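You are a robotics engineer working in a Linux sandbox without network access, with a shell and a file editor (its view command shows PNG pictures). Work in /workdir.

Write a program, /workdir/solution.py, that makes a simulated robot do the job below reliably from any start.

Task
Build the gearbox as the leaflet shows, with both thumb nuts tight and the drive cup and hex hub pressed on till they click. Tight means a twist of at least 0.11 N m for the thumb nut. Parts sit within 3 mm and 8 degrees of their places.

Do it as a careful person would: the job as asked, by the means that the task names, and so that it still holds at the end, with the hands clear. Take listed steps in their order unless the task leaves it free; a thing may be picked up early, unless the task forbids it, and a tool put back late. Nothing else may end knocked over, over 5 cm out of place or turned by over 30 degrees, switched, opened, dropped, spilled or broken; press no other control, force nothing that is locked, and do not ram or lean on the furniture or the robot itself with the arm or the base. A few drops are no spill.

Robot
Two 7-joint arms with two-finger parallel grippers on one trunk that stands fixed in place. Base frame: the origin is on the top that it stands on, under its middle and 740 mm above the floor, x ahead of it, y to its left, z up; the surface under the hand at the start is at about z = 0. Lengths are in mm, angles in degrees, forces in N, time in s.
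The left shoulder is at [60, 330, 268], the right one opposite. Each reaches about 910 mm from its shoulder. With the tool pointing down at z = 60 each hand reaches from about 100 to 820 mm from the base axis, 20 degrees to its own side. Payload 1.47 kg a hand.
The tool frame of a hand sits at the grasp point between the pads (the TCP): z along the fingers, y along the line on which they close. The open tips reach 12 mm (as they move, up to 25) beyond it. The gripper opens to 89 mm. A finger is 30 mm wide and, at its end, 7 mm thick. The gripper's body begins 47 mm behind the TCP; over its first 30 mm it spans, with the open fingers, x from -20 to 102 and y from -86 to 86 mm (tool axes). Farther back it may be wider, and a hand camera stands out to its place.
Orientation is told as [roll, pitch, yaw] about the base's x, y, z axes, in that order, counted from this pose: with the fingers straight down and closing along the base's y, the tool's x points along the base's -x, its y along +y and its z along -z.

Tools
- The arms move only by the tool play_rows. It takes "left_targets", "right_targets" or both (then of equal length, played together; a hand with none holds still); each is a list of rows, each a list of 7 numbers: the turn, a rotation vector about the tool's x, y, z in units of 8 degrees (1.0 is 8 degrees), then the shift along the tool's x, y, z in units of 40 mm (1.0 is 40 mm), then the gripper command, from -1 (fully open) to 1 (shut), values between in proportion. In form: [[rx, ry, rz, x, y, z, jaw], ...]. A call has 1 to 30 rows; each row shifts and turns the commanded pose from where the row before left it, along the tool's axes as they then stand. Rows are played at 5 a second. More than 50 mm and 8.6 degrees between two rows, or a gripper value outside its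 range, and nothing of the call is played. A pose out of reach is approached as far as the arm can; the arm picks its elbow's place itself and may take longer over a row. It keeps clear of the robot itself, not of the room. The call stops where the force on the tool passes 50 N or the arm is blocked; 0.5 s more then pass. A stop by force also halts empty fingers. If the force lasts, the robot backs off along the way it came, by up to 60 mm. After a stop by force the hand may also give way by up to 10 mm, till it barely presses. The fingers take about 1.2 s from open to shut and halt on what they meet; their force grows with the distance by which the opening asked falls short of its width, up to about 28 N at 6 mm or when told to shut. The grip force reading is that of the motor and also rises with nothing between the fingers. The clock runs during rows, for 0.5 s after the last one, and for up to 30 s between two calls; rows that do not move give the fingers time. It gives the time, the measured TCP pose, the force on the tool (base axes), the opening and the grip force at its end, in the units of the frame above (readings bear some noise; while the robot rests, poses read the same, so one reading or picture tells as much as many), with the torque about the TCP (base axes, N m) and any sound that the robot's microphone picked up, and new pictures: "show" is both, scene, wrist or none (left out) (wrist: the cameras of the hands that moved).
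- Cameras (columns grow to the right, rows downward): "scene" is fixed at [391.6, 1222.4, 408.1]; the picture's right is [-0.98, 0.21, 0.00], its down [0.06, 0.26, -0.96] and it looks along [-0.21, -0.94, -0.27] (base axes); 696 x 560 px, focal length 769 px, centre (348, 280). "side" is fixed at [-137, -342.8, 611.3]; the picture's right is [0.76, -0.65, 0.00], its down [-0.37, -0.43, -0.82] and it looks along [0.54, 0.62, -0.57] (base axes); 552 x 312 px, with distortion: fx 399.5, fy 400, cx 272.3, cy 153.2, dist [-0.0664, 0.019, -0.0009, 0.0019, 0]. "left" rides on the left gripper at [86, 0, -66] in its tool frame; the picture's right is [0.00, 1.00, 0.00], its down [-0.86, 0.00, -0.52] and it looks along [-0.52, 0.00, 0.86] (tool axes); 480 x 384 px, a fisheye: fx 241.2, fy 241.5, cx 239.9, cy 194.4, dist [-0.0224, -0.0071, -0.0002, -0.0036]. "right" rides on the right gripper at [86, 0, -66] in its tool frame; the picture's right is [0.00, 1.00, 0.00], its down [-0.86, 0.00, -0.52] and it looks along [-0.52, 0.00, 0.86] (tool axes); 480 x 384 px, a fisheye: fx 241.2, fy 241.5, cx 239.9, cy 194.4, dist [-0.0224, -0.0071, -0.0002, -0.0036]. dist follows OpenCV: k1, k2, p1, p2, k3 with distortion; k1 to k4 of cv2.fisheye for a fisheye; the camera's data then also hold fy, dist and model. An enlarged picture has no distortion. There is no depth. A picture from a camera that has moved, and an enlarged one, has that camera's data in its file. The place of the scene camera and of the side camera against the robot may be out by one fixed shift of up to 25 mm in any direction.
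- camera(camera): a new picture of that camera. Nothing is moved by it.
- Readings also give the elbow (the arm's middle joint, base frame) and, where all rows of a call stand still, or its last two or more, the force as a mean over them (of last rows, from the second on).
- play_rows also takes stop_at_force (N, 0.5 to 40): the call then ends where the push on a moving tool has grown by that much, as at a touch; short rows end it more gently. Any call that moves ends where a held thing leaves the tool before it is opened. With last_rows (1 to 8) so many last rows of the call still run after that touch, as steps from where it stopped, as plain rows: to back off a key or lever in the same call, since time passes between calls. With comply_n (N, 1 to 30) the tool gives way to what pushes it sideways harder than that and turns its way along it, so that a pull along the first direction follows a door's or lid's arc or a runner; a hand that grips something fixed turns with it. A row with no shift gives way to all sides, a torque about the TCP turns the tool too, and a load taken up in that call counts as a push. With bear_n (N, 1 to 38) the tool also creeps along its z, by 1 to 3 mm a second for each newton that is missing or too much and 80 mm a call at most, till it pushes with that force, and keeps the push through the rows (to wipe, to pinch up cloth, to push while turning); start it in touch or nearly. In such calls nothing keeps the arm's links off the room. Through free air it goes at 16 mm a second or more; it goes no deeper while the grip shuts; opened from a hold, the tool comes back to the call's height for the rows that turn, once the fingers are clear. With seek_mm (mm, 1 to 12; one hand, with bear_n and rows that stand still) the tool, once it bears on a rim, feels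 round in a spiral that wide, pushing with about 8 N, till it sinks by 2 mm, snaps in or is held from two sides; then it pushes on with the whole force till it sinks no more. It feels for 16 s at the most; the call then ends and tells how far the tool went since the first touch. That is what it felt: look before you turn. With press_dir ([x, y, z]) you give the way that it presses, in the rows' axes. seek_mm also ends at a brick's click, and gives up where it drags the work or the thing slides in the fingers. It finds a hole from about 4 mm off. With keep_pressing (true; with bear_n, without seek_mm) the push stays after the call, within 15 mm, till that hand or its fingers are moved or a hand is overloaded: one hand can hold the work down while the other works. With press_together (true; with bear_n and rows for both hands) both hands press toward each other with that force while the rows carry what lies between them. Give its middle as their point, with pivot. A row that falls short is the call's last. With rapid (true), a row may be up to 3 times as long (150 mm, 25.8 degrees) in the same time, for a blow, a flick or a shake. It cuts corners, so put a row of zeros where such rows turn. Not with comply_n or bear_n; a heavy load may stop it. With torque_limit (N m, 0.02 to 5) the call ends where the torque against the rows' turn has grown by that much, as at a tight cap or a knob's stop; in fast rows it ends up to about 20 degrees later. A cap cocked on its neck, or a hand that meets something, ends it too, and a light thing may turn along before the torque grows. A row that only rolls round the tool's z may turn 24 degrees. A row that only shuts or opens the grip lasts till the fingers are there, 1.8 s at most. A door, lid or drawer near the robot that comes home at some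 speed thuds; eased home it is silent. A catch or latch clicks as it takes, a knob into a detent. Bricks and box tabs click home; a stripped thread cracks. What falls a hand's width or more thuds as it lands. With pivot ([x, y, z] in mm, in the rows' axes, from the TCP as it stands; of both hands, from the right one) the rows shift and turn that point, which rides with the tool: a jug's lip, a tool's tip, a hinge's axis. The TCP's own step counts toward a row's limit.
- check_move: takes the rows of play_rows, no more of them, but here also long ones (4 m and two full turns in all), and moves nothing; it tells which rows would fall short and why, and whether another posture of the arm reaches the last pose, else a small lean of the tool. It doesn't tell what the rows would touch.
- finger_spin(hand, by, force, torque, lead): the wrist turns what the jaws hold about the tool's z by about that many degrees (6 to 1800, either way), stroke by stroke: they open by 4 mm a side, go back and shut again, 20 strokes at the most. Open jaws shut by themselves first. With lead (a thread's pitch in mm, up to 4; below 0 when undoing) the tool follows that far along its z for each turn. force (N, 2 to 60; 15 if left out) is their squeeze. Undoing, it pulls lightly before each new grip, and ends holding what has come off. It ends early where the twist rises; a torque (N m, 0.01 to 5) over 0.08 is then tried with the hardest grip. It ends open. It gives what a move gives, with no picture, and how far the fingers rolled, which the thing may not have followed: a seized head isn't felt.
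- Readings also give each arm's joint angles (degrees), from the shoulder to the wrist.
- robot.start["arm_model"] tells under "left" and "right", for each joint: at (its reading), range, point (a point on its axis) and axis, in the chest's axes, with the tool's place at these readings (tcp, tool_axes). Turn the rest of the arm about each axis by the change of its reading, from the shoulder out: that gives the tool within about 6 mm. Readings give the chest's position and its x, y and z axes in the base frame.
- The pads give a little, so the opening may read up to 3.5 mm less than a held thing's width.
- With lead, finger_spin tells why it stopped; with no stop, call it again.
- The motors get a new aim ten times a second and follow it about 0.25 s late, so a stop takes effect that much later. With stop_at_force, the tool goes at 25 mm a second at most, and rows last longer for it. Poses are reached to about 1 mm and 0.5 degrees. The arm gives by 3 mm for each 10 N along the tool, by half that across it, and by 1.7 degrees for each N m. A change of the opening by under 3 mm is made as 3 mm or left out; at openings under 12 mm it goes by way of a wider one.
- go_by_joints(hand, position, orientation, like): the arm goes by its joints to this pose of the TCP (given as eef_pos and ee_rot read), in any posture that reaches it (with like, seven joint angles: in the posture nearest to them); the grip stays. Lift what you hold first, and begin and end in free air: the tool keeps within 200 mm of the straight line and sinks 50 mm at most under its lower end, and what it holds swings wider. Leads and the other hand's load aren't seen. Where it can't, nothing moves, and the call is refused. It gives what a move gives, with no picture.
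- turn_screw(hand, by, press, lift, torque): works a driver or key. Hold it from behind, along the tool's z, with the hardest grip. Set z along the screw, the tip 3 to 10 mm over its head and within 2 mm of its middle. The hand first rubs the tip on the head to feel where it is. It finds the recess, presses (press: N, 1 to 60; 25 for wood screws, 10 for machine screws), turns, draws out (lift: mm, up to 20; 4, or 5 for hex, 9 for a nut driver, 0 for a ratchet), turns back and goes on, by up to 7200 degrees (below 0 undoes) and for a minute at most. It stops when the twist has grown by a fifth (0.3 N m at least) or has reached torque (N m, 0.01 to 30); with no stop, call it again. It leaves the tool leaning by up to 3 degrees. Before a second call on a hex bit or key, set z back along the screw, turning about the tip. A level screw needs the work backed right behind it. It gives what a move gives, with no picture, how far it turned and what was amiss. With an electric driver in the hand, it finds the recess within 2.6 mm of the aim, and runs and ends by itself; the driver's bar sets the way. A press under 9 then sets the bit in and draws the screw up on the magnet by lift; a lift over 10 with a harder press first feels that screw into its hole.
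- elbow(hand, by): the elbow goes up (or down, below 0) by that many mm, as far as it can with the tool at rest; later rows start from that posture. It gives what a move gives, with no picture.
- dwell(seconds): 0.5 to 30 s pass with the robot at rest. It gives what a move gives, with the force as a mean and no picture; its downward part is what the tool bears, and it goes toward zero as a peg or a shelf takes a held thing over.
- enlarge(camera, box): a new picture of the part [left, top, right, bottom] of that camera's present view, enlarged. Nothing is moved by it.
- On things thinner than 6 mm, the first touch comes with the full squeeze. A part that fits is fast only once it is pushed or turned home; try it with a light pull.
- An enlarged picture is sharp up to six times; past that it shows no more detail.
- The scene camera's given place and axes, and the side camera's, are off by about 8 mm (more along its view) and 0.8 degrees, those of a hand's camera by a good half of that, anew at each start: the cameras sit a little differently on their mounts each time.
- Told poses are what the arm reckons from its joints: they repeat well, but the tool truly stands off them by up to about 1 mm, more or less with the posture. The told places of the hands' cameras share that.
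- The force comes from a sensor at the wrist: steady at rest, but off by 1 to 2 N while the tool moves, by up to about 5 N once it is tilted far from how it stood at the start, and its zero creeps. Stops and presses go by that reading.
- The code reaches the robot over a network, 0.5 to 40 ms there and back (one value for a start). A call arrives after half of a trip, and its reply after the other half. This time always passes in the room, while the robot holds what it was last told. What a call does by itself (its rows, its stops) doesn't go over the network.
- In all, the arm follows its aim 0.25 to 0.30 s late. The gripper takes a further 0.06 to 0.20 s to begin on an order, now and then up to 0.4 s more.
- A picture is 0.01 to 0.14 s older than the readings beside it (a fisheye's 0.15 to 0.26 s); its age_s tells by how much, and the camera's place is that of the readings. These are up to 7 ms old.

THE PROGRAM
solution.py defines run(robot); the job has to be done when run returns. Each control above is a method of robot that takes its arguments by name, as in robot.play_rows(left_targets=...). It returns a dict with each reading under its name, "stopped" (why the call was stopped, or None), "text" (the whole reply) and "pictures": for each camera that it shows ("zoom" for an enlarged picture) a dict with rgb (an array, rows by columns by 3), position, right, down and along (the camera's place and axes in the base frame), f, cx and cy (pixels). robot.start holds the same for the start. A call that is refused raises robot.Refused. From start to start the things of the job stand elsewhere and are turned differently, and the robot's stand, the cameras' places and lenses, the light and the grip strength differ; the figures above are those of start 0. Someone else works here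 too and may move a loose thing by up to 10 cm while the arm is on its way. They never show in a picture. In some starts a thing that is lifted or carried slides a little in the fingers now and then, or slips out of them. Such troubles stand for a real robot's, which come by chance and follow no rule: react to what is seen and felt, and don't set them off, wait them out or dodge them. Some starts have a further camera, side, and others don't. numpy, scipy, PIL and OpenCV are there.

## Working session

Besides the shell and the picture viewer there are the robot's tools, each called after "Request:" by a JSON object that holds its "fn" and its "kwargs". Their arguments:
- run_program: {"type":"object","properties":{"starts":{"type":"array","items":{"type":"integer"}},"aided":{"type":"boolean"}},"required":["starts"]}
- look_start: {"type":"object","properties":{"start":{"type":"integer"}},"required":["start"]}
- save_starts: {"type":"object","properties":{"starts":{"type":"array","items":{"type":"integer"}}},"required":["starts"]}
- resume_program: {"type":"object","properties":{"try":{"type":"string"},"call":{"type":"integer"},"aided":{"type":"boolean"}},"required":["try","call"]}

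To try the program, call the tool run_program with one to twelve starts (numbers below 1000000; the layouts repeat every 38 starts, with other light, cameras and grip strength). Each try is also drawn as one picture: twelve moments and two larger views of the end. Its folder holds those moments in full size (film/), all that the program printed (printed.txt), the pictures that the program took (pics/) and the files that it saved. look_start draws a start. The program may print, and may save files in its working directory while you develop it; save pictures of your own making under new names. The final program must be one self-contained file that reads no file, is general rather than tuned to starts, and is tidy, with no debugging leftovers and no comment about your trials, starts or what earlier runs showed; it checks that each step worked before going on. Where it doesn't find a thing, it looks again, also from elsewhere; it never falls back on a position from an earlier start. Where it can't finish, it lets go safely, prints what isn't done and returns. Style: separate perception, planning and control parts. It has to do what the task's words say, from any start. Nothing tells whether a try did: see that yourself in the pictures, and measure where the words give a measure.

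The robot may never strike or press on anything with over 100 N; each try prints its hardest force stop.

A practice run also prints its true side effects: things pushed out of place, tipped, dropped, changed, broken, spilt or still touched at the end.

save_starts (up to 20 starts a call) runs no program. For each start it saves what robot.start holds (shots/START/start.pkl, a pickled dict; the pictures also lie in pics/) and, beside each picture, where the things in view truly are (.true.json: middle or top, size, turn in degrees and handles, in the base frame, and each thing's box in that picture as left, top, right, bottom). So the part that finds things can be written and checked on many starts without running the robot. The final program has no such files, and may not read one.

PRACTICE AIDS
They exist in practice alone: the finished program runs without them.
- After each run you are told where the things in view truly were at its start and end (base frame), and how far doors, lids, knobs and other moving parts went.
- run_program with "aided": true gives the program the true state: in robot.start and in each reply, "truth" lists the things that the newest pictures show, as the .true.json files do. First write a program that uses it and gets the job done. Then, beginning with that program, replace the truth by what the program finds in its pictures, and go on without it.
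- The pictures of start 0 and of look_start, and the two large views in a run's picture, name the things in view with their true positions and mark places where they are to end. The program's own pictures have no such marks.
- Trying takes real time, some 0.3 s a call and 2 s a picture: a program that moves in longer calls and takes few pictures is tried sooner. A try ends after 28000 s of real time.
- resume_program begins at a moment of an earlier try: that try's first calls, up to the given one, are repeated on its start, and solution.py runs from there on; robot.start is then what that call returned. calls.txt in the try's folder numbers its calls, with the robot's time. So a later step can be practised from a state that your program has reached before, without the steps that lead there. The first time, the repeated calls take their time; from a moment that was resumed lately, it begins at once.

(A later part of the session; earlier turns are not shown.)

```bash
cd /workdir && ls && wc -l src/*.py solution.py && awk 'length>120' solution.py | wc -l && cat tools/b.sh && cat tools/dev_tail.py
```

```text
old
pics
runs
shots
solution.py
src
start0
tools
v
   129 src/00_head.py
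   264 src/10_solids.py
   194 src/15_kit.py
   145 src/17_body.py
   235 src/20_view.py
    64 src/25_chart.py
   158 src/27_bench.py
   322 src/30_eyes.py
   604 src/40_plan.py
   202 src/50_arm.py
   454 src/60_job.py
  2771 solution.py
  5542 total
0
#!/bin/bash
# b.sh final | b.sh SKIP_NUTS UNTIL
cd /workdir
if [ "$1" = final ]; then cat src/*.py > solution.py
else cat src/*.py > solution.py; echo "SKIP_NUTS, UNTIL, DROP, SEED = $1, ${2:-0}, ${3:-0}, ${4:-0}" >> solution.py; cat tools/dev_tail.py >> solution.py; fi
python -c "import solution"; date


# ---------------- development harness (not part of the final program) ----------------
import os, pickle, time, traceback
np.set_printoptions(suppress=True, precision=1, linewidth=200)
DEV = {"n": 0, "t0": time.time(), "k": 0}
def log(*a):
    DEV["f"].write(f"[{DEV['n']:4d} {time.time()-DEV['t0']:5.0f}s] " + " ".join(map(str, a)) + "\n"); DEV["f"].flush()
def ps(P):
    return f"{P[:3,3]} t{tilt_of(P):.1f} h{heading(P[:3,2 if tilt_of(P)>10 else 0]):.1f}"
class Spy:
    def __init__(s, robot): s.r = robot; s.Refused = robot.Refused; s.start = robot.start; s.truth = None
    def __getattr__(s, name):
        f = getattr(s.r, name)
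        def g(**k):
            DEV["n"] += 1
            t = time.time()
            try: r = f(**k)
            except s.Refused as e:
                log("REFUSED", name, {a: b for a, b in k.items() if "targets" not in a}, e); raise
            if r.get("truth"): DEV["truth"] = r["truth"]
            if name in ("camera", "enlarge"):
                p = next(iter(r["pictures"].values())); DEV["pic"] = p
                return r
            h = k.get("hand") or ("left" if "left_targets" in k else "right" if "right_targets" in k else DEV.get("h", "left")); DEV["h"] = h
            rows = k.get(h + "_targets", [])
            opt = {a: (round(b, 2) if isinstance(b, float) else b) for a, b in k.items() if "targets" not in a and a not in ("hand", "like", "position", "orientation", "seconds")}
            extra = re.findall(r"heard:[^\n]*|[^\n]*(?:short|reach)[^\n]*", r["text"])
            if name != "dwell" or DEV.get("turning"):
                log("   ", name[:5], h[0], len(rows) or "", opt or "", np.array(r[h + "_eef_pos"]), np.array(r[h + "_ee_rot"]), "w", r[h + "_grip_width"], "F", np.array(r[h + "_force"]), "Tz", r[h + "_ft_torque"][2], f"{time.time()-t:.0f}s", (r["stopped"] or "")[:90].replace("the force on the tool changed by as much as was asked", "FORCE"), extra or "", *(["|", np.array(r[other_hand(h) + "_eef_pos"]), r[other_hand(h) + "_grip_width"], "J", np.round(r[h + "_joint angles"]).astype(int)] if DEV.get("turning") else []))
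            return r
        return g
def save(tag, view, items, blockers=()):
    os.makedirs("ov", exist_ok=True)
    DEV["k"] += 1
    im = np.clip(view.rgb * 1.2, 0, 255).astype(np.uint8)
    for shape, P in items:
        try:
            _, px, _ = drawn_edges(view, shape, inverse(view.pose) @ P, blockers, 2)
            for p in px: cv2.circle(im, tuple(int(round(x * 16)) for x in p), 10, (255, 0, 255), -1, cv2.LINE_AA, 4)
        except Exception as e: pass
    name = f"ov/{DEV['n']:04d}_{tag.replace(' ', '_')}"
    cv2.imwrite(name + ".jpg", im[..., ::-1], [1, 88])
def keep(tag, **more):
    os.makedirs("pk", exist_ok=True)
    p = dict(DEV["pic"]); p["rgb"] = cv2.imencode(".png", np.asarray(p["rgb"], np.uint8))[1]
    J = DEV["job"]; B = J.bench
    pickle.dump(dict(pic=p, corr=J.eyes.corrections, things=[(t.kind.name, t.pose) for t in B.things], built={s.name: z for s, z in B.built.items()}, leaflets=B.leaflets, span=B.span,
                     arms={h: dict(tool=a.tool, joints=a.joints, width=a.width, load=a.load and (a.load.kind.name, a.load.hold.tool, a.load.hold.width)) for h, a in J.arms.items()}, truth=DEV.get("truth"), **more),
                open(f"pk/{DEV['n']:04d}_{tag.replace(' ', '_')}.pkl", "wb"))
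def wrap_(cls, name, after=None, before=None):
    f = getattr(cls, name)
    def g(self, *a, **k):
        if before: before(self, *a, **k)
        t = time.process_time()
        r = f(self, *a, **k)
        DEV["cpu"] = time.process_time() - t
        if after: after(self, r, *a, **k)
        return r
    setattr(cls, name, g)
def a_close(s, v, hand, point, radius): DEV["view"] = v
def a_wide(s, v, hand): save("wide_" + hand, v, []); keep("wide", hand=hand)
def a_identify(s, thing, hand, kinds, point, askew):
    fit = thing; kind = thing.kind; P = thing.pose
    log("identify", kind.name, hand[0], point[:2], f"{fit.score:.2f}", ps(P) if thing.score > SURE else "-", f"cpu {DEV['cpu']:.0f}")
    save(f"id_{kind.name}_{fit.score:.2f}", DEV["view"], [(s.bench.model(kind).shape, P)]); keep("id", hand=hand, kind=kind.name, point=point)
def b_measure(s, hand, thing): DEV["was"] = thing.pose.copy()
def a_measure(s, r, hand, thing):
    v, fit = r
    log("measure", thing.kind.name, hand[0], f"{fit.score:.2f}", ps(fit.pose), "moved", fit.pose[:3, 3] - DEV["was"][:3, 3])
    save(f"me_{thing.kind.name}_{fit.score:.2f}", v, [(s.bench.model(thing.kind).shape, fit.pose)], s.blockers(v, s.bench.heart(thing), 60, thing)); keep("me", hand=hand, kind=thing.kind.name, was=DEV["was"])
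def a_load(s, P, hand):
    DEV["fit"] = best_of(DEV["fits"])
    arm = s.arms[hand]; G = arm.tool @ inverse(arm.load.hold.tool); m = arm.load.model
    log("load", arm.load.kind.name, f"{DEV['fit'].score:.2f}", *([None] if P is None else ["raw/used", *[apply(inverse(arm.tool), apply(Q, m.shape.middle)) - apply(inverse(arm.tool), apply(G, m.shape.middle)) for Q in (DEV["fit"].pose, P)], round(angle_between(P[:3, 2], G[:3, 2]), 1)]))
    save(f"lo_{arm.load.kind.name}_{DEV['fit'].score:.2f}", DEV["view"], [(m.shape, DEV["fit"].pose)], hand_shapes(arm.tool, arm.load.hold.width)); keep("lo", hand=hand)
def a_seated(s, z, hand, seat):
    fit = best_of(DEV["fits"]); f = inverse(s.bench.base.pose) @ fit.pose
    log("seated", seat.name, z and round(z, 2), f"{fit.score:.2f}", f[:3, 3] - (seat.x, 0, 0), f"t{tilt_of(f):.1f}")
    save(f"se_{seat.kind.name}_{fit.score:.2f}", DEV["view"], [(seat.kind.shape, fit.pose)], [(s.bench.stack(without=seat), s.bench.base.pose)]); keep("se", hand=hand, seat=seat.name)
_recognise = recognise
def recognise(*a, **k):
    DEV["fit"] = _recognise(*a, **k); DEV.setdefault("fits", []).append(DEV["fit"]); return DEV["fit"]
_cc = camera_correction
def camera_correction(s):
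    r = _cc(s); log("calibration", np.round(six_of(r[0]), 2).tolist(), ps(r[1]), f"miss {r[2]:.1f}"); return r
wrap_(Eyes, "close", a_close); wrap_(Eyes, "wide", a_wide); wrap_(Eyes, "identify", a_identify, lambda s, *a: DEV.__setitem__("fits", [])); wrap_(Eyes, "measure", a_measure, b_measure)
wrap_(Eyes, "check_load", a_load, lambda s, *a: DEV.__setitem__("fits", [])); wrap_(Eyes, "seated_height", a_seated, lambda s, *a: DEV.__setitem__("fits", []))
wrap_(Eyes, "find_leaflets", lambda s, r, h: log("leaflets", [l[:2, 3] for l in s.bench.leaflets]))
wrap_(Job, "attempt", lambda s, r, name, step: log("DONE" if r else "GIVEN UP", name), lambda s, name, step: log("STEP", name))
wrap_(Job, "close_on", None, lambda s, stop, w, what: log("close_on", what, stop.hand, stop.at.tool[:3, 3], f"lean {leans_of(stop.at.tool[None])[0]:.0f} cost {stop.cost:.1f}"))
wrap_(Job, "lower", lambda s, r, arm, seat, stop, asides: log("lower", seat.name, r, f"foot {(arm.tool @ inverse(arm.load.hold.tool))[2,3]:.1f}"))
def print(*a):
    log("PRINT", *a); DEV.setdefault("printed", []).append(" ".join(map(str, a)))
    if sum(p.startswith("tighten") for p in DEV["printed"]) >= 3: raise RuntimeError("dev abort")
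_run_down = Job.run_down
def run_down(s, stop, arc):
    if SKIP_NUTS:
        s.close_on(stop, NUT_WIDTH, "the thumb nut"); s.arms[stop.hand].play(rolls(20, 20)); return
    DEV["turning"] = 1; _run_down(s, stop, arc); DEV["turning"] = 0
Job.run_down = run_down
def inject(arm, where):
    k = arm.load and arm.load.kind
    if not k or not DROP: return
    key = DEV.get("step")
    plan = DEV.setdefault("drops", {})
    if key not in plan:
        rng = DEV["rng"]; p = DROP * (0.5 if k is BEARING else 1)
        plan[key] = rng.choice(["lift", "vantage", "lower", "lower"]) if rng.random() < p else None
    if plan[key] != where: return
    plan[key] = None
    return True
def let_fall(arm):
    log("PRINT INJECTED DROP", arm.load.kind.name, arm.tool[:3, 3]); jaw = 1 - 2 * (arm.width + 4) / OPEN
    arm.robot.play_rows(**{arm.hand + "_targets": [[0] * 6 + [jaw]] * 2}); arm.robot.play_rows(**{arm.hand + "_targets": [[0] * 6 + [1]]}); arm.rest()
def a_take(s, arm, *a):
    if inject(arm, "lift"): let_fall(arm)
def b_check_load(s, arm):
    if inject(arm, "vantage"): let_fall(arm)
def b_lower(s, arm, seat, stop, asides):
    if inject(arm, "lower"):
        arm.move(stop.above.tool, shift(z=DEV["rng"].uniform(seat.meet + 8 - seat.release, 70)) @ stop.at.tool, step=10); let_fall(arm)
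wrap_(Job, "take", a_take); wrap_(Job, "check_load", None, b_check_load); wrap_(Job, "lower", None, b_lower)
wrap_(Job, "attempt", None, lambda s, name, step: DEV.__setitem__("step", name))
def run(robot):
    DEV["rng"] = np.random.default_rng(int(np.asarray(robot.start["pictures"]["left"]["rgb"], int).sum()) + SEED)
    import builtins
    DEV["f"] = open("log.txt", "w")
    try:
        J = DEV["job"] = Job.__new__(Job); J.__init__(Spy(robot))
        if SKIP_NUTS:
            t = Job.tighten
            J.steps = [(n, (lambda s=s: s() or True) if n.startswith("tighten") else s) for n, s in J.steps if SKIP_NUTS == 1 or not n.startswith("tighten")]
        if UNTIL: J.steps = J.steps[:UNTIL]
        J.run()
    except Exception:
        log(traceback.format_exc()); builtins.print(traceback.format_exc()[-300:])
    P = DEV.get("printed", [])
    builtins.print(f"{time.time()-DEV['t0']:.0f}s {DEV['n']} calls; {len(P)-1} troubles;", *(p[:110] for p in P[-2:]))
```

```bash
cd /workdir && bash tools/b.sh 2 0 0.4 0
```

```text
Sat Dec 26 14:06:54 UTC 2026
```

Request:
{"fn": "run_program", "kwargs": {"starts": [179,156]}}

```text
start 179: the program ran to its end; ended at 682 s after 429 calls; force stops 0; side effects: none; picture: runs/040_start179/film.png
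truly, at the start (base frame, mm): gearbox base middle [237.0, -240.0, 27.0], turned 20.0 degrees; skate bearing middle [249.0, -10.0, 17.0], turned -109.0 degrees; skate bearing middle [236.0, -50.0, 17.0], turned -109.0 degrees; skate bearing middle [222.0, -90.0, 17.0], turned -109.0 degrees; skate bearing middle [289.0, -24.0, 17.0], turned -109.0 degrees; skate bearing middle [275.0, -64.0, 17.0], turned -109.0 degrees; skate bearing middle [262.0, -103.0, 17.0], turned -109.0 degrees; input gear middle [351.0, -360.0, 28.0], turned 144.0 degrees; cluster gear middle [109.0, -155.0, 21.0], turned -37.0 degrees; output gear middle [199.0, -578.0, 28.0], turned 159.0 degrees; gearbox cover middle [451.0, -22.0, 16.0], turned -150.0 degrees; thumb nut middle [393.0, -294.0, 7.0], turned 20.0 degrees; thumb nut middle [229.0, -331.0, 7.0], turned 79.0 degrees; drive cup middle [385.0, -128.0, 8.0], turned -117.0 degrees; hex hub middle [157.0, -372.0, 8.0], turned -14.0 degrees; leaflet middle [610.0, -364.0, 133.0], turned -94.0 degrees
truly, at the end (base frame, mm): gearbox base middle [324.0, -203.0, 27.0], turned 0.0 degrees; skate bearing middle [353.0, -202.0, 41.0], turned -81.0 degrees; skate bearing middle [290.0, -202.0, 41.0], turned -150.0 degrees; skate bearing middle [352.0, -203.0, 9.0], turned 150.0 degrees; skate bearing middle [321.0, -203.0, 41.0], turned -78.0 degrees; skate bearing middle [321.0, -203.0, 9.0], turned -91.0 degrees; skate bearing middle [290.0, -203.0, 9.0], turned -126.0 degrees; input gear middle [290.0, -202.0, 33.0], turned 141.0 degrees; cluster gear middle [321.0, -203.0, 26.0], turned -8.0 degrees; output gear middle [352.0, -203.0, 33.0], turned -154.0 degrees; gearbox cover middle [324.0, -202.0, 26.0], turned 0.0 degrees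; thumb nut middle [261.0, -203.0, 54.0], turned 50.0 degrees; thumb nut middle [387.0, -202.0, 54.0], turned 153.0 degrees; drive cup middle [290.0, -202.0, 58.0], turned 26.0 degrees; hex hub middle [352.0, -202.0, 57.0], turned 61.0 degrees; long spring middle [350.0, 495.0, 23.0], turned -90.0 degrees
1030s 429 calls; 2 troubles; fit the output gear: the output gear left the fingers The gearbox is built.

start 156: the program ran to its end; ended at 976 s after 616 calls; force stops 0; side effects: none; picture: runs/040_start156/film.png
truly, at the start (base frame, mm): gearbox base middle [414.0, -74.0, 27.0], turned 31.0 degrees; skate bearing middle [123.0, 179.0, 17.0], turned -78.0 degrees; skate bearing middle [131.0, 138.0, 17.0], turned -78.0 degrees; skate bearing middle [140.0, 97.0, 17.0], turned -78.0 degrees; skate bearing middle [164.0, 188.0, 17.0], turned -78.0 degrees; skate bearing middle [172.0, 147.0, 17.0], turned -78.0 degrees; skate bearing middle [181.0, 106.0, 17.0], turned -78.0 degrees; input gear middle [264.0, 131.0, 28.0], turned -58.0 degrees; cluster gear middle [298.0, -143.0, 20.0], turned -53.0 degrees; output gear middle [167.0, -250.0, 28.0], turned -137.0 degrees; gearbox cover middle [440.0, 206.0, 16.0], turned 84.0 degrees; thumb nut middle [387.0, -168.0, 7.0], turned -45.0 degrees; thumb nut middle [410.0, -260.0, 7.0], turned 60.0 degrees; drive cup middle [81.0, -64.0, 8.0], turned -131.0 degrees; hex hub middle [369.0, 22.0, 8.0], turned -3.0 degrees; leaflet middle [622.0, -10.0, 133.0], turned -89.0 degrees
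truly, at the end (base frame, mm): gearbox base middle [419.0, -74.0, 27.0], turned 30.0 degrees; skate bearing middle [444.0, -60.0, 41.0], turned 19.0 degrees; skate bearing middle [390.0, -91.0, 41.0], turned 159.0 degrees; skate bearing middle [417.0, -76.0, 9.0], turned 59.0 degrees; skate bearing middle [417.0, -76.0, 41.0], turned 147.0 degrees; skate bearing middle [443.0, -60.0, 9.0], turned 155.0 degrees; skate bearing middle [390.0, -91.0, 9.0], turned -18.0 degrees; input gear middle [390.0, -91.0, 33.0], turned -101.0 degrees; cluster gear middle [417.0, -76.0, 26.0], turned -134.0 degrees; output gear middle [443.0, -60.0, 33.0], turned -52.0 degrees; gearbox cover middle [420.0, -74.0, 26.0], turned 30.0 degrees; thumb nut middle [365.0, -106.0, 54.0], turned -75.0 degrees; thumb nut middle [474.0, -42.0, 54.0], turned -30.0 degrees; drive cup middle [390.0, -91.0, 58.0], turned 58.0 degrees; hex hub middle [444.0, -60.0, 57.0], turned -150.0 degrees; shock body middle [300.0, 670.0, 75.0], turned -90.0 degrees
1502s 616 calls; 12 troubles; fit the hex hub: a move of the left arm was refused: it found no way there; nothing moved The gearbox is built.
```

```bash
cd /workdir && for r in 040_start179 040_start156; do echo == $r; grep PRINT runs/$r/log.txt | cut -c1-200; done
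```

```text
== 040_start179
[ 110   219s] PRINT INJECTED DROP bearing [ 288.6 -199.3  104.8]
[ 114   222s] PRINT fit the IN bearing in the base: the bearing left the fingers
[ 200   361s] PRINT INJECTED DROP output gear [ 198.6 -578.1  139.2]
[ 204   365s] PRINT fit the output gear: the output gear left the fingers
[ 429  1030s] PRINT The gearbox is built.
== 040_start156
[ 122   201s] PRINT INJECTED DROP bearing [172.4 146.2 115.8]
[ 126   205s] PRINT fit the OUT bearing in the base: the bearing left the fingers
[ 181   299s] PRINT INJECTED DROP cluster gear [ 312.  -153.5  125.7]
[ 185   302s] PRINT fit the cluster gear: the cluster gear left the fingers
[ 219   358s] PRINT INJECTED DROP output gear [434.8 -56.8 109.7]
[ 223   361s] PRINT fit the output gear: the output gear left the fingers
[ 334   632s] PRINT fit the OUT bearing in the cover: the bearing left the fingers
[ 363   756s] PRINT fit the OUT bearing in the cover: the bearing is not where it was
[ 413   933s] PRINT fit the drive cup: a move of the left arm was refused: it found no way there; nothing moved
[ 429   983s] PRINT INJECTED DROP drive cup [386.1 -93.9 168.1]
[ 433   991s] PRINT fit the drive cup: the drive cup left the fingers
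[ 445  1022s] PRINT fit the drive cup: a move of the left arm was refused: it found no way there; nothing moved
[ 520  1269s] PRINT fit the hex hub: a move of the left arm was refused: it found no way there; nothing moved
[ 539  1316s] PRINT INJECTED DROP hex hub [434.4 -84.1 113.4]
[ 543  1323s] PRINT fit the hex hub: the hex hub left the fingers
[ 571  1388s] PRINT fit the hex hub: a move of the left arm was refused: it found no way there; nothing moved
[ 572  1389s] PRINT fit the hex hub: a move of the left arm was refused: it found no way there; nothing moved
[ 616  1502s] PRINT The gearbox is built.
```

```bash
cd /workdir && grep -n -B6 -A4 "REFUSED" runs/040_start156/log.txt | cut -c1-260 | head -90
```

```text
398-[ 407   917s]     go_by l   [304.9 116.6 107.7] [  0.2 -30.  150.1] w 27.2 F [-0.3  0.6  0.3] Tz 0.05 3s  
399-[ 409   919s] measure drive cup l 0.70 [289.6 127.7   8.1] t90.0 h-29.3 moved [ 1.3  1.1 -0.4]
400-[ 409   920s] close_on the drive cup left [306.3 118.3  32.2] lean 30 cost 1.4
401-[ 410   925s]     play_ l 17 {'stop_at_force': 5} [305.6 118.5  32.3] [  0.1 -30.  150.7] w 27.2 F [0.2 0.3 0.4] Tz 0.04 5s  
402-[ 411   928s]     play_ l 1  [305.1 118.8  31.9] [  0.1 -30.  150.7] w 15.6 F [0.  0.7 0.5] Tz 0.05 3s  
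403-[ 412   931s]     play_ l 6  [305.3 118.6 106.9] [  0.1 -30.  150.7] w 15.6 F [-0.3  0.5  0.3] Tz 0.03 3s  
404:[ 413   933s] REFUSED go_by_joints {'hand': 'left', 'position': [397.6753782187308, -73.35700108423359, 146.12908314051208], 'orientation': [0.27790730159351046, 59.96268295663709, 60.154057949079814], 'like': [29.09826961838118, 21.447545482067984, 0.0, 1
405-[ 413   933s] PRINT fit the drive cup: a move of the left arm was refused: it found no way there; nothing moved
406-[ 414   944s]     go_by l   [180.8  -8.2 104.1] [-0.4 60.  29.5] w 15.6 F [-0.1  0.7  0.3] Tz 0.09 11s  
407-[ 416   952s]     play_ l 15 {'stop_at_force': 4} [179.9  -8.   37.6] [-0.3 59.9 29.6] w 15.6 F [-0.2  0.5  0. ] Tz 0.08 6s  
408-[ 417   954s]     play_ l 5 {'stop_at_force': 3} [180.2  -8.2  27.6] [-0.3 59.9 29.6] w 15.6 F [-0.3  0.5  0.2] Tz 0.09 3s  
--
427-[ 439  1005s]     go_by l   [333.6 -61.9 105. ] [ -0.2 -29.8 -15.1] w 28.1 F [-0.3  0.7  0.3] Tz -0.05 3s  
428-[ 441  1008s] measure drive cup l 0.79 [354.5 -67.1  26.1] t179.5 h110.8 moved [-0.2  0.2 -0. ]
429-[ 441  1009s] close_on the drive cup left [334.3 -61.8  30.3] lean 30 cost 2.1
430-[ 442  1014s]     play_ l 17 {'stop_at_force': 5} [334.8 -61.4  29.9] [  0.4 -29.8 -15.2] w 28.1 F [-0.4  0.5 -0.1] Tz -0.03 5s  
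431-[ 443  1016s]     play_ l 1  [334.8 -61.5  29.9] [  0.4 -29.8 -15.2] w 15.9 F [-0.3  0.6  0.1] Tz -0.04 2s  
432-[ 444  1019s]     play_ l 6  [335.2 -61.6 105. ] [  0.4 -29.8 -15.2] w 15.6 F [-0.4  0.5 -0.1] Tz -0.03 3s  
433:[ 445  1022s] REFUSED go_by_joints {'hand': 'left', 'position': [271.96392857732735, 25.312968809155027, 103.37167439899335], 'orientation': [-0.0009049694200261115, 59.92849193949486, -119.97283338309185], 'like': [77.90684698428129, 26.83340840550476, 0.
434-[ 445  1022s] PRINT fit the drive cup: a move of the left arm was refused: it found no way there; nothing moved
435-[ 446  1024s]     play_ l 2  [335.7 -60.9 154.8] [  0.4 -29.8 -15.3] w 15.6 F [-0.2  0.6 -0.6] Tz -0.03 2s  
436-[ 447  1027s]     go_by l   [268.5  53.3  67.1] [10.2 11.7 11.2] w 15.6 F [-0.1  0.4  0. ] Tz 0.02 3s  
437-[ 448  1030s]     go_by l   [173.9 -10.8 103.5] [ 0.3 59.8 30.4] w 15.6 F [-0.3  0.5 -0.1] Tz 0.09 3s  
--
500-[ 512  1253s]     go_by l   [421.3 -74.4 147.2] [ -0.8 -59.6  30.5] w 19.6 F [-0.1  0.3  0. ] Tz -0.04 6s  
501-[ 514  1255s] load hex hub 0.70 raw/used [ 0.2 -1.3  0.2] [ 0.1 -0.8  0.1] 0.2
502-[ 515  1257s] measure base l 0.74 [411.8 -78.1   0.4] t0.3 h30.4 moved [-3.2 -0.4  0.3]
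503-[ 516  1260s]     go_by l   [306.6  15.9 146.8] [ -1.1 -60.1 -29.1] w 19.6 F [-0.2  0.5 -0.1] Tz -0.05 3s  
504-[ 518  1263s] load hex hub 0.68 raw/used [-0.1 -0.7  0.4] [ 0.1 -0.4  0.1] 0.1
505-[ 519  1265s] measure base l 0.70 [413.6 -76.6  -0.5] t0.1 h30.1 moved [ 1.8  1.5 -1. ]
506:[ 520  1269s] REFUSED go_by_joints {'hand': 'left', 'position': [335.9135856189361, 18.9319490021274, 107.76171449946159], 'orientation': [-0.30061764496643123, 27.950365600884446, -179.99725230651714], 'like': [54.20269403540837, -4.580062286625396, 0.0, 
507-[ 520  1269s] PRINT fit the hex hub: a move of the left arm was refused: it found no way there; nothing moved
508-[ 521  1271s]     go_by l   [307.6  15.7 257.8] [ -1.1 -60.  -29.1] w 19.6 F [-0.6  0.2 -0.1] Tz 0.02 2s  
509-[ 522  1278s]     go_by l   [398.9  55.6 107.6] [  -0.4   28.1 -120. ] w 19.6 F [0.2 0.5 0.4] Tz -0.01 7s  
510-[ 524  1284s]     play_ l 15 {'stop_at_force': 4} [399.2  56.4  41.6] [  -0.4   28.1 -120.1] w 19.6 F [-0.3  0.4  0.1] Tz -0.02 4s  
--
547-[ 565  1377s]     go_by l   [400.2  62.7 107.7] [ -0.3 -27.8 -89.8] w 31.2 F [-0.5  0.6  0. ] Tz 0.04 2s  
548-[ 567  1378s] measure hex hub l 0.77 [399.8  44.    8.3] t89.4 h89.2 moved [-0.5 -0.7  0.5]
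549-[ 567  1379s] close_on the hex hub left [400.   62.8  32.6] lean 29 cost 1.5
550-[ 568  1383s]     play_ l 17 {'stop_at_force': 5} [400.4  62.6  32.6] [  0.1 -29.2 -90.8] w 31.2 F [-0.4  0.7  0.1] Tz 0.03 4s  
551-[ 569  1385s]     play_ l 1  [400.4  62.6  32.6] [  0.1 -29.2 -90.8] w 19.6 F [-0.3  0.7  0.1] Tz 0.03 2s  
552-[ 570  1387s]     play_ l 6  [400.1  63.3 107.5] [  0.1 -29.2 -90.7] w 19.6 F [-0.5  0.8 -0.1] Tz 0.04 2s  
553:[ 571  1388s] REFUSED go_by_joints {'hand': 'left', 'position': [428.7240518799614, -41.212121805731144, 146.61503040963655], 'orientation': [0.14023061847414736, 59.887211450444404, 120.03423184427344], 'like': [30.44037903174012, 19.865430225164182, 0.0,
554-[ 571  1388s] PRINT fit the hex hub: a move of the left arm was refused: it found no way there; nothing moved
555:[ 572  1389s] REFUSED go_by_joints {'hand': 'left', 'position': [356.79367618861875, 37.30875168066615, 104.86380936359049], 'orientation': [0.005601025952041427, 60.191746086449875, 44.917592417236435], 'like': [18.83133652356551, 22.291323591511915, 0.0,
556-[ 572  1389s] PRINT fit the hex hub: a move of the left arm was refused: it found no way there; nothing moved
557-[ 573  1393s]     go_by l   [361.3  66.6 305.2] [   0.    60.2 -165.3] w 19.6 F [-0.7  0.6  0. ] Tz -0.09 4s  
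558-[ 574  1395s]     go_by l   [377.   53.4 104.7] [   0.3   60.4 -164.7] w 19.6 F [-0.5  0.7  0.2] Tz -0.1 2s  
559-[ 576  1400s]     play_ l 15 {'stop_at_force': 4} [376.6  53.5  37.3] [  -0.3   60.1 -165.3] w 19.6 F [-0.4  0.5 -0.1] Tz -0.08 4s  
```

```bash
cd /workdir && cat src/50_arm.py
```

```text
# ======================================================================================
# Control: the moves of one arm
# ======================================================================================

STILL = np.zeros(6)


@dataclass(eq=False)
class Load:
    """The part in a hand."""
    kind: Kind
    model: Kind
    hold: Hold


class Arm:
    """One arm with its last readings.

    Its aim is the pose that it was last told to take. While it works among things, it knows its way out.
    """

    def __init__(self, robot, hand):
        self.robot, self.hand = robot, hand
        self.kinematics = Kinematics(robot.start["arm_model"][hand], np.array(robot.start["chest position"]))
        self.load, self.way_out, self.snaps = None, (), 0
        self.read(robot.start)
        self.aim, self.opening = self.tool, self.width
        self.lens = View(robot.camera(camera=hand)["pictures"][hand])
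        self.mount = inverse(self.tool) @ self.lens.told

    def read(self, reply):
        self.tool = tool_pose(reply[f"{self.hand}_eef_pos"], reply[f"{self.hand}_ee_rot"])
        self.joints = np.array(reply[f"{self.hand}_joint angles"], float)
        self.width = reply[f"{self.hand}_grip_width"]
        self.push = reply[f"{self.hand}_force"][2]
        self.twist = reply[f"{self.hand}_ft_torque"][2]
        self.snaps += bool(re.search(r"heard:.*(snap|click)", reply["text"]))

    # ---- its shape ----

    @property
    def eye(self):
        return (self.tool @ self.mount)[:3, 3]

    def balls(self):
        """The hand with its load, in the tool's frame."""
        balls = hand_balls(round(self.width))
        if not self.load:
            return balls
        hull = self.load.model.plain.hull
        points = apply(inverse(self.load.hold.tool), hull[::len(hull) // 90 + 1])
        return balls + Balls(points, np.ones(len(points)), np.full(len(points), 2.0))

    def body(self):
        return self.kinematics.body(self.joints, self.tool, self.width)

    def shapes(self):
        """The hand and the load, as shapes with their poses."""
        load = [(self.load.model.plain, self.tool @ inverse(self.load.hold.tool))] if self.load else []
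        return hand_shapes(self.tool, self.width) + load

    # ---- calls ----

    def call(self, control, **arguments):
        """Makes one call, and tells whether the force or twist asked for ended it."""
        try:
            reply = control(**arguments)
        except self.robot.Refused as refusal:
            raise Balked(f"a move of the {self.hand} arm was refused: {refusal}",
                         self.hand, self.aim, arguments.get("like")) from None
        self.read(reply)
        stopped = reply["stopped"] or ""
        if self.load and ("left the tool" in stopped or not self.grips(self.load.hold.width)):
            lost, self.load = Lost(f"the {self.load.kind.name} left the fingers", self.tool[:3, 3] * (1, 1, 0)), None
            self.rest()
            self.aim = self.tool
            raise lost
        if stopped:
            self.aim = self.tool
        if stopped and "asked" not in stopped:
            raise Balked(stopped, self.hand, self.tool)
        return bool(stopped)

    def play(self, steps, openings=None, **options):
        """Plays steps, each a shift and a rotation vector; tells whether a touch ended them."""
        jaws = np.clip(1 - 2 * np.array(openings or [self.opening] * len(steps)) / OPEN, -1, 1)
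        rows = np.c_[np.array(steps)[:, 3:] / 8, np.array(steps)[:, :3] / 40, jaws].tolist()
        for first in range(0, len(steps), 30):
            if self.call(self.robot.play_rows, **{f"{self.hand}_targets": rows[first:first + 30]}, **options):
                return True
            self.aim = reduce(np.matmul, map(nudge, steps[first:first + 30]), self.aim)
        return False

    def rest(self):
        self.call(self.robot.dwell, seconds=0.5)

    def grips(self, width):
        return width - 4.5 < self.width < width + 2.5

    def set_fingers(self, opening):
        """Opens the fingers to this width; at 0 they shut on what is between them."""
        if abs(opening - self.opening) > 1:
            self.opening = opening
            self.play([STILL])

    # ---- moves ----

    def move(self, *tools, step=40.0, settle=False, **options):
        """Goes straight from each of these poses to the next; tells whether a touch ended it."""
        steps = [each for start, goal in itertools.pairwise((self.aim, *tools)) for each in steps_to(start, goal, step)]
        touched = self.play(steps + [STILL] * 2 * settle, **options)
        if not touched and not is_near(self.tool, self.aim, 5, 3):
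            self.aim = self.tool
            raise Balked(f"the {self.hand} arm fell short", self.hand, tools[-1])
        return touched

    def follow(self, route):
        """Goes through these postures, and comes to rest at the last."""
        for posture in route:
            if is_near(self.tool, posture.tool, 100, 20) and np.abs(posture.joints - self.joints).max() < 25:
                self.move(posture.tool, step=25)
            else:
                self.swing(posture)
        self.rest()

    def swing(self, posture):
        """Goes by the joints, in legs so plain that the robot has no cause to take another way."""
        for legs in range(int(np.abs(posture.joints - self.joints)[:4].max() / 80) + 1, 9):
            joints = np.linspace(self.joints, posture.joints, 8 * legs + 1)
            tools = self.kinematics.forward(joints)[0]
            if all(is_plain(tools[first:first + 9, :3, 3]) for first in range(0, 8 * legs, 8)):
                break
        for like, tool in zip(joints[8::8], [*tools[8:-1:8], posture.tool]):
            self.call(self.robot.go_by_joints, hand=self.hand, position=tool[:3, 3].tolist(),
                      orientation=orientation_of(tool).tolist(), like=like.tolist())
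            self.aim = tool

    def feel(self, tool, force):
        """Goes slowly toward a pose, till something pushes back with this force."""
        self.play(steps_to(self.aim, tool, 2), stop_at_force=force)

    def ease(self, free):
        """Rises till the push is as it was when free, so that a springy catch cannot throw the load off."""
        for _ in range(10):
            if self.push > free + 0.7:
                self.play(steps_to(self.aim, shift(z=1.5) @ self.aim, 2))

    def enter(self, stop):
        """Comes down to a stop, and tells whether it got near enough."""
        self.way_out = stop.way_out
        touched = self.move(*stop.way_in, step=5, stop_at_force=5)
        return is_near(self.tool, stop.at.tool, 2.5 if touched else 3.6, 2)

    def back_out(self):
        shifts, self.way_out = self.way_out, ()
        if not is_near(self.tool, self.aim, 3, 2):
            self.aim = self.tool
        self.move(*(each @ self.aim for each in shifts), step=20, settle=True)
        if not is_near(self.tool, self.aim, 1.6, 1):
            self.aim = self.tool

    def stroke(self, angle, opening, **options):
        """Turns a nut by this angle and goes back for a new grip; tells whether its twist ended that."""
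        forth = rolls(angle, 23.9)
        return self.play(forth + [STILL] + [-step for step in forth] + [STILL],
                         [0] * len(forth) + [opening] * (len(forth) + 1) + [0], **options)

    def bear(self, force):
        """Pushes along the tool with this force for a moment."""
        self.play([STILL] * 8, bear_n=force)

    def let_up(self):
        """Rises out of a push, after which the aim may lie deeper than the tool got."""
        self.play([np.array([0, 0, -12.0, 0, 0, 0])] * 5 + [STILL] * 2)
        self.aim, self.way_out = self.tool, ()


def steps_to(start, goal, step):
    """Equal steps along the straight way between two poses."""
    motion = six_of(inverse(start) @ goal)
    count = int(max(np.linalg.norm(motion[:3]) / step, np.linalg.norm(motion[3:]) / 7)) + 1
    poses = [nudge(motion * k / count) for k in range(count + 1)]
    return [six_of(inverse(a) @ b) for a, b in itertools.pairwise(poses)]


def rolls(angle, step):
    """Equal steps round the tool's own axis that follow a nut's thread."""
    count = int(abs(angle) / step) + 1
    return [np.array([0, 0, NUT_PITCH / 360, 0, 0, 1]) * angle / count] * count


def is_plain(places):
    """Whether a path neither sags nor strays far from the straight line between its ends."""
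    line = np.linspace(places[0], places[-1], len(places))
    return places[:, 2].min() > line[:, 2].min() - 35 and np.linalg.norm(places - line, axis=1).max() < 150


def is_near(a, b, length, angle):
    apart = six_of(inverse(a) @ b)
    return np.linalg.norm(apart[:3]) < length and np.linalg.norm(apart[3:]) < angle
```

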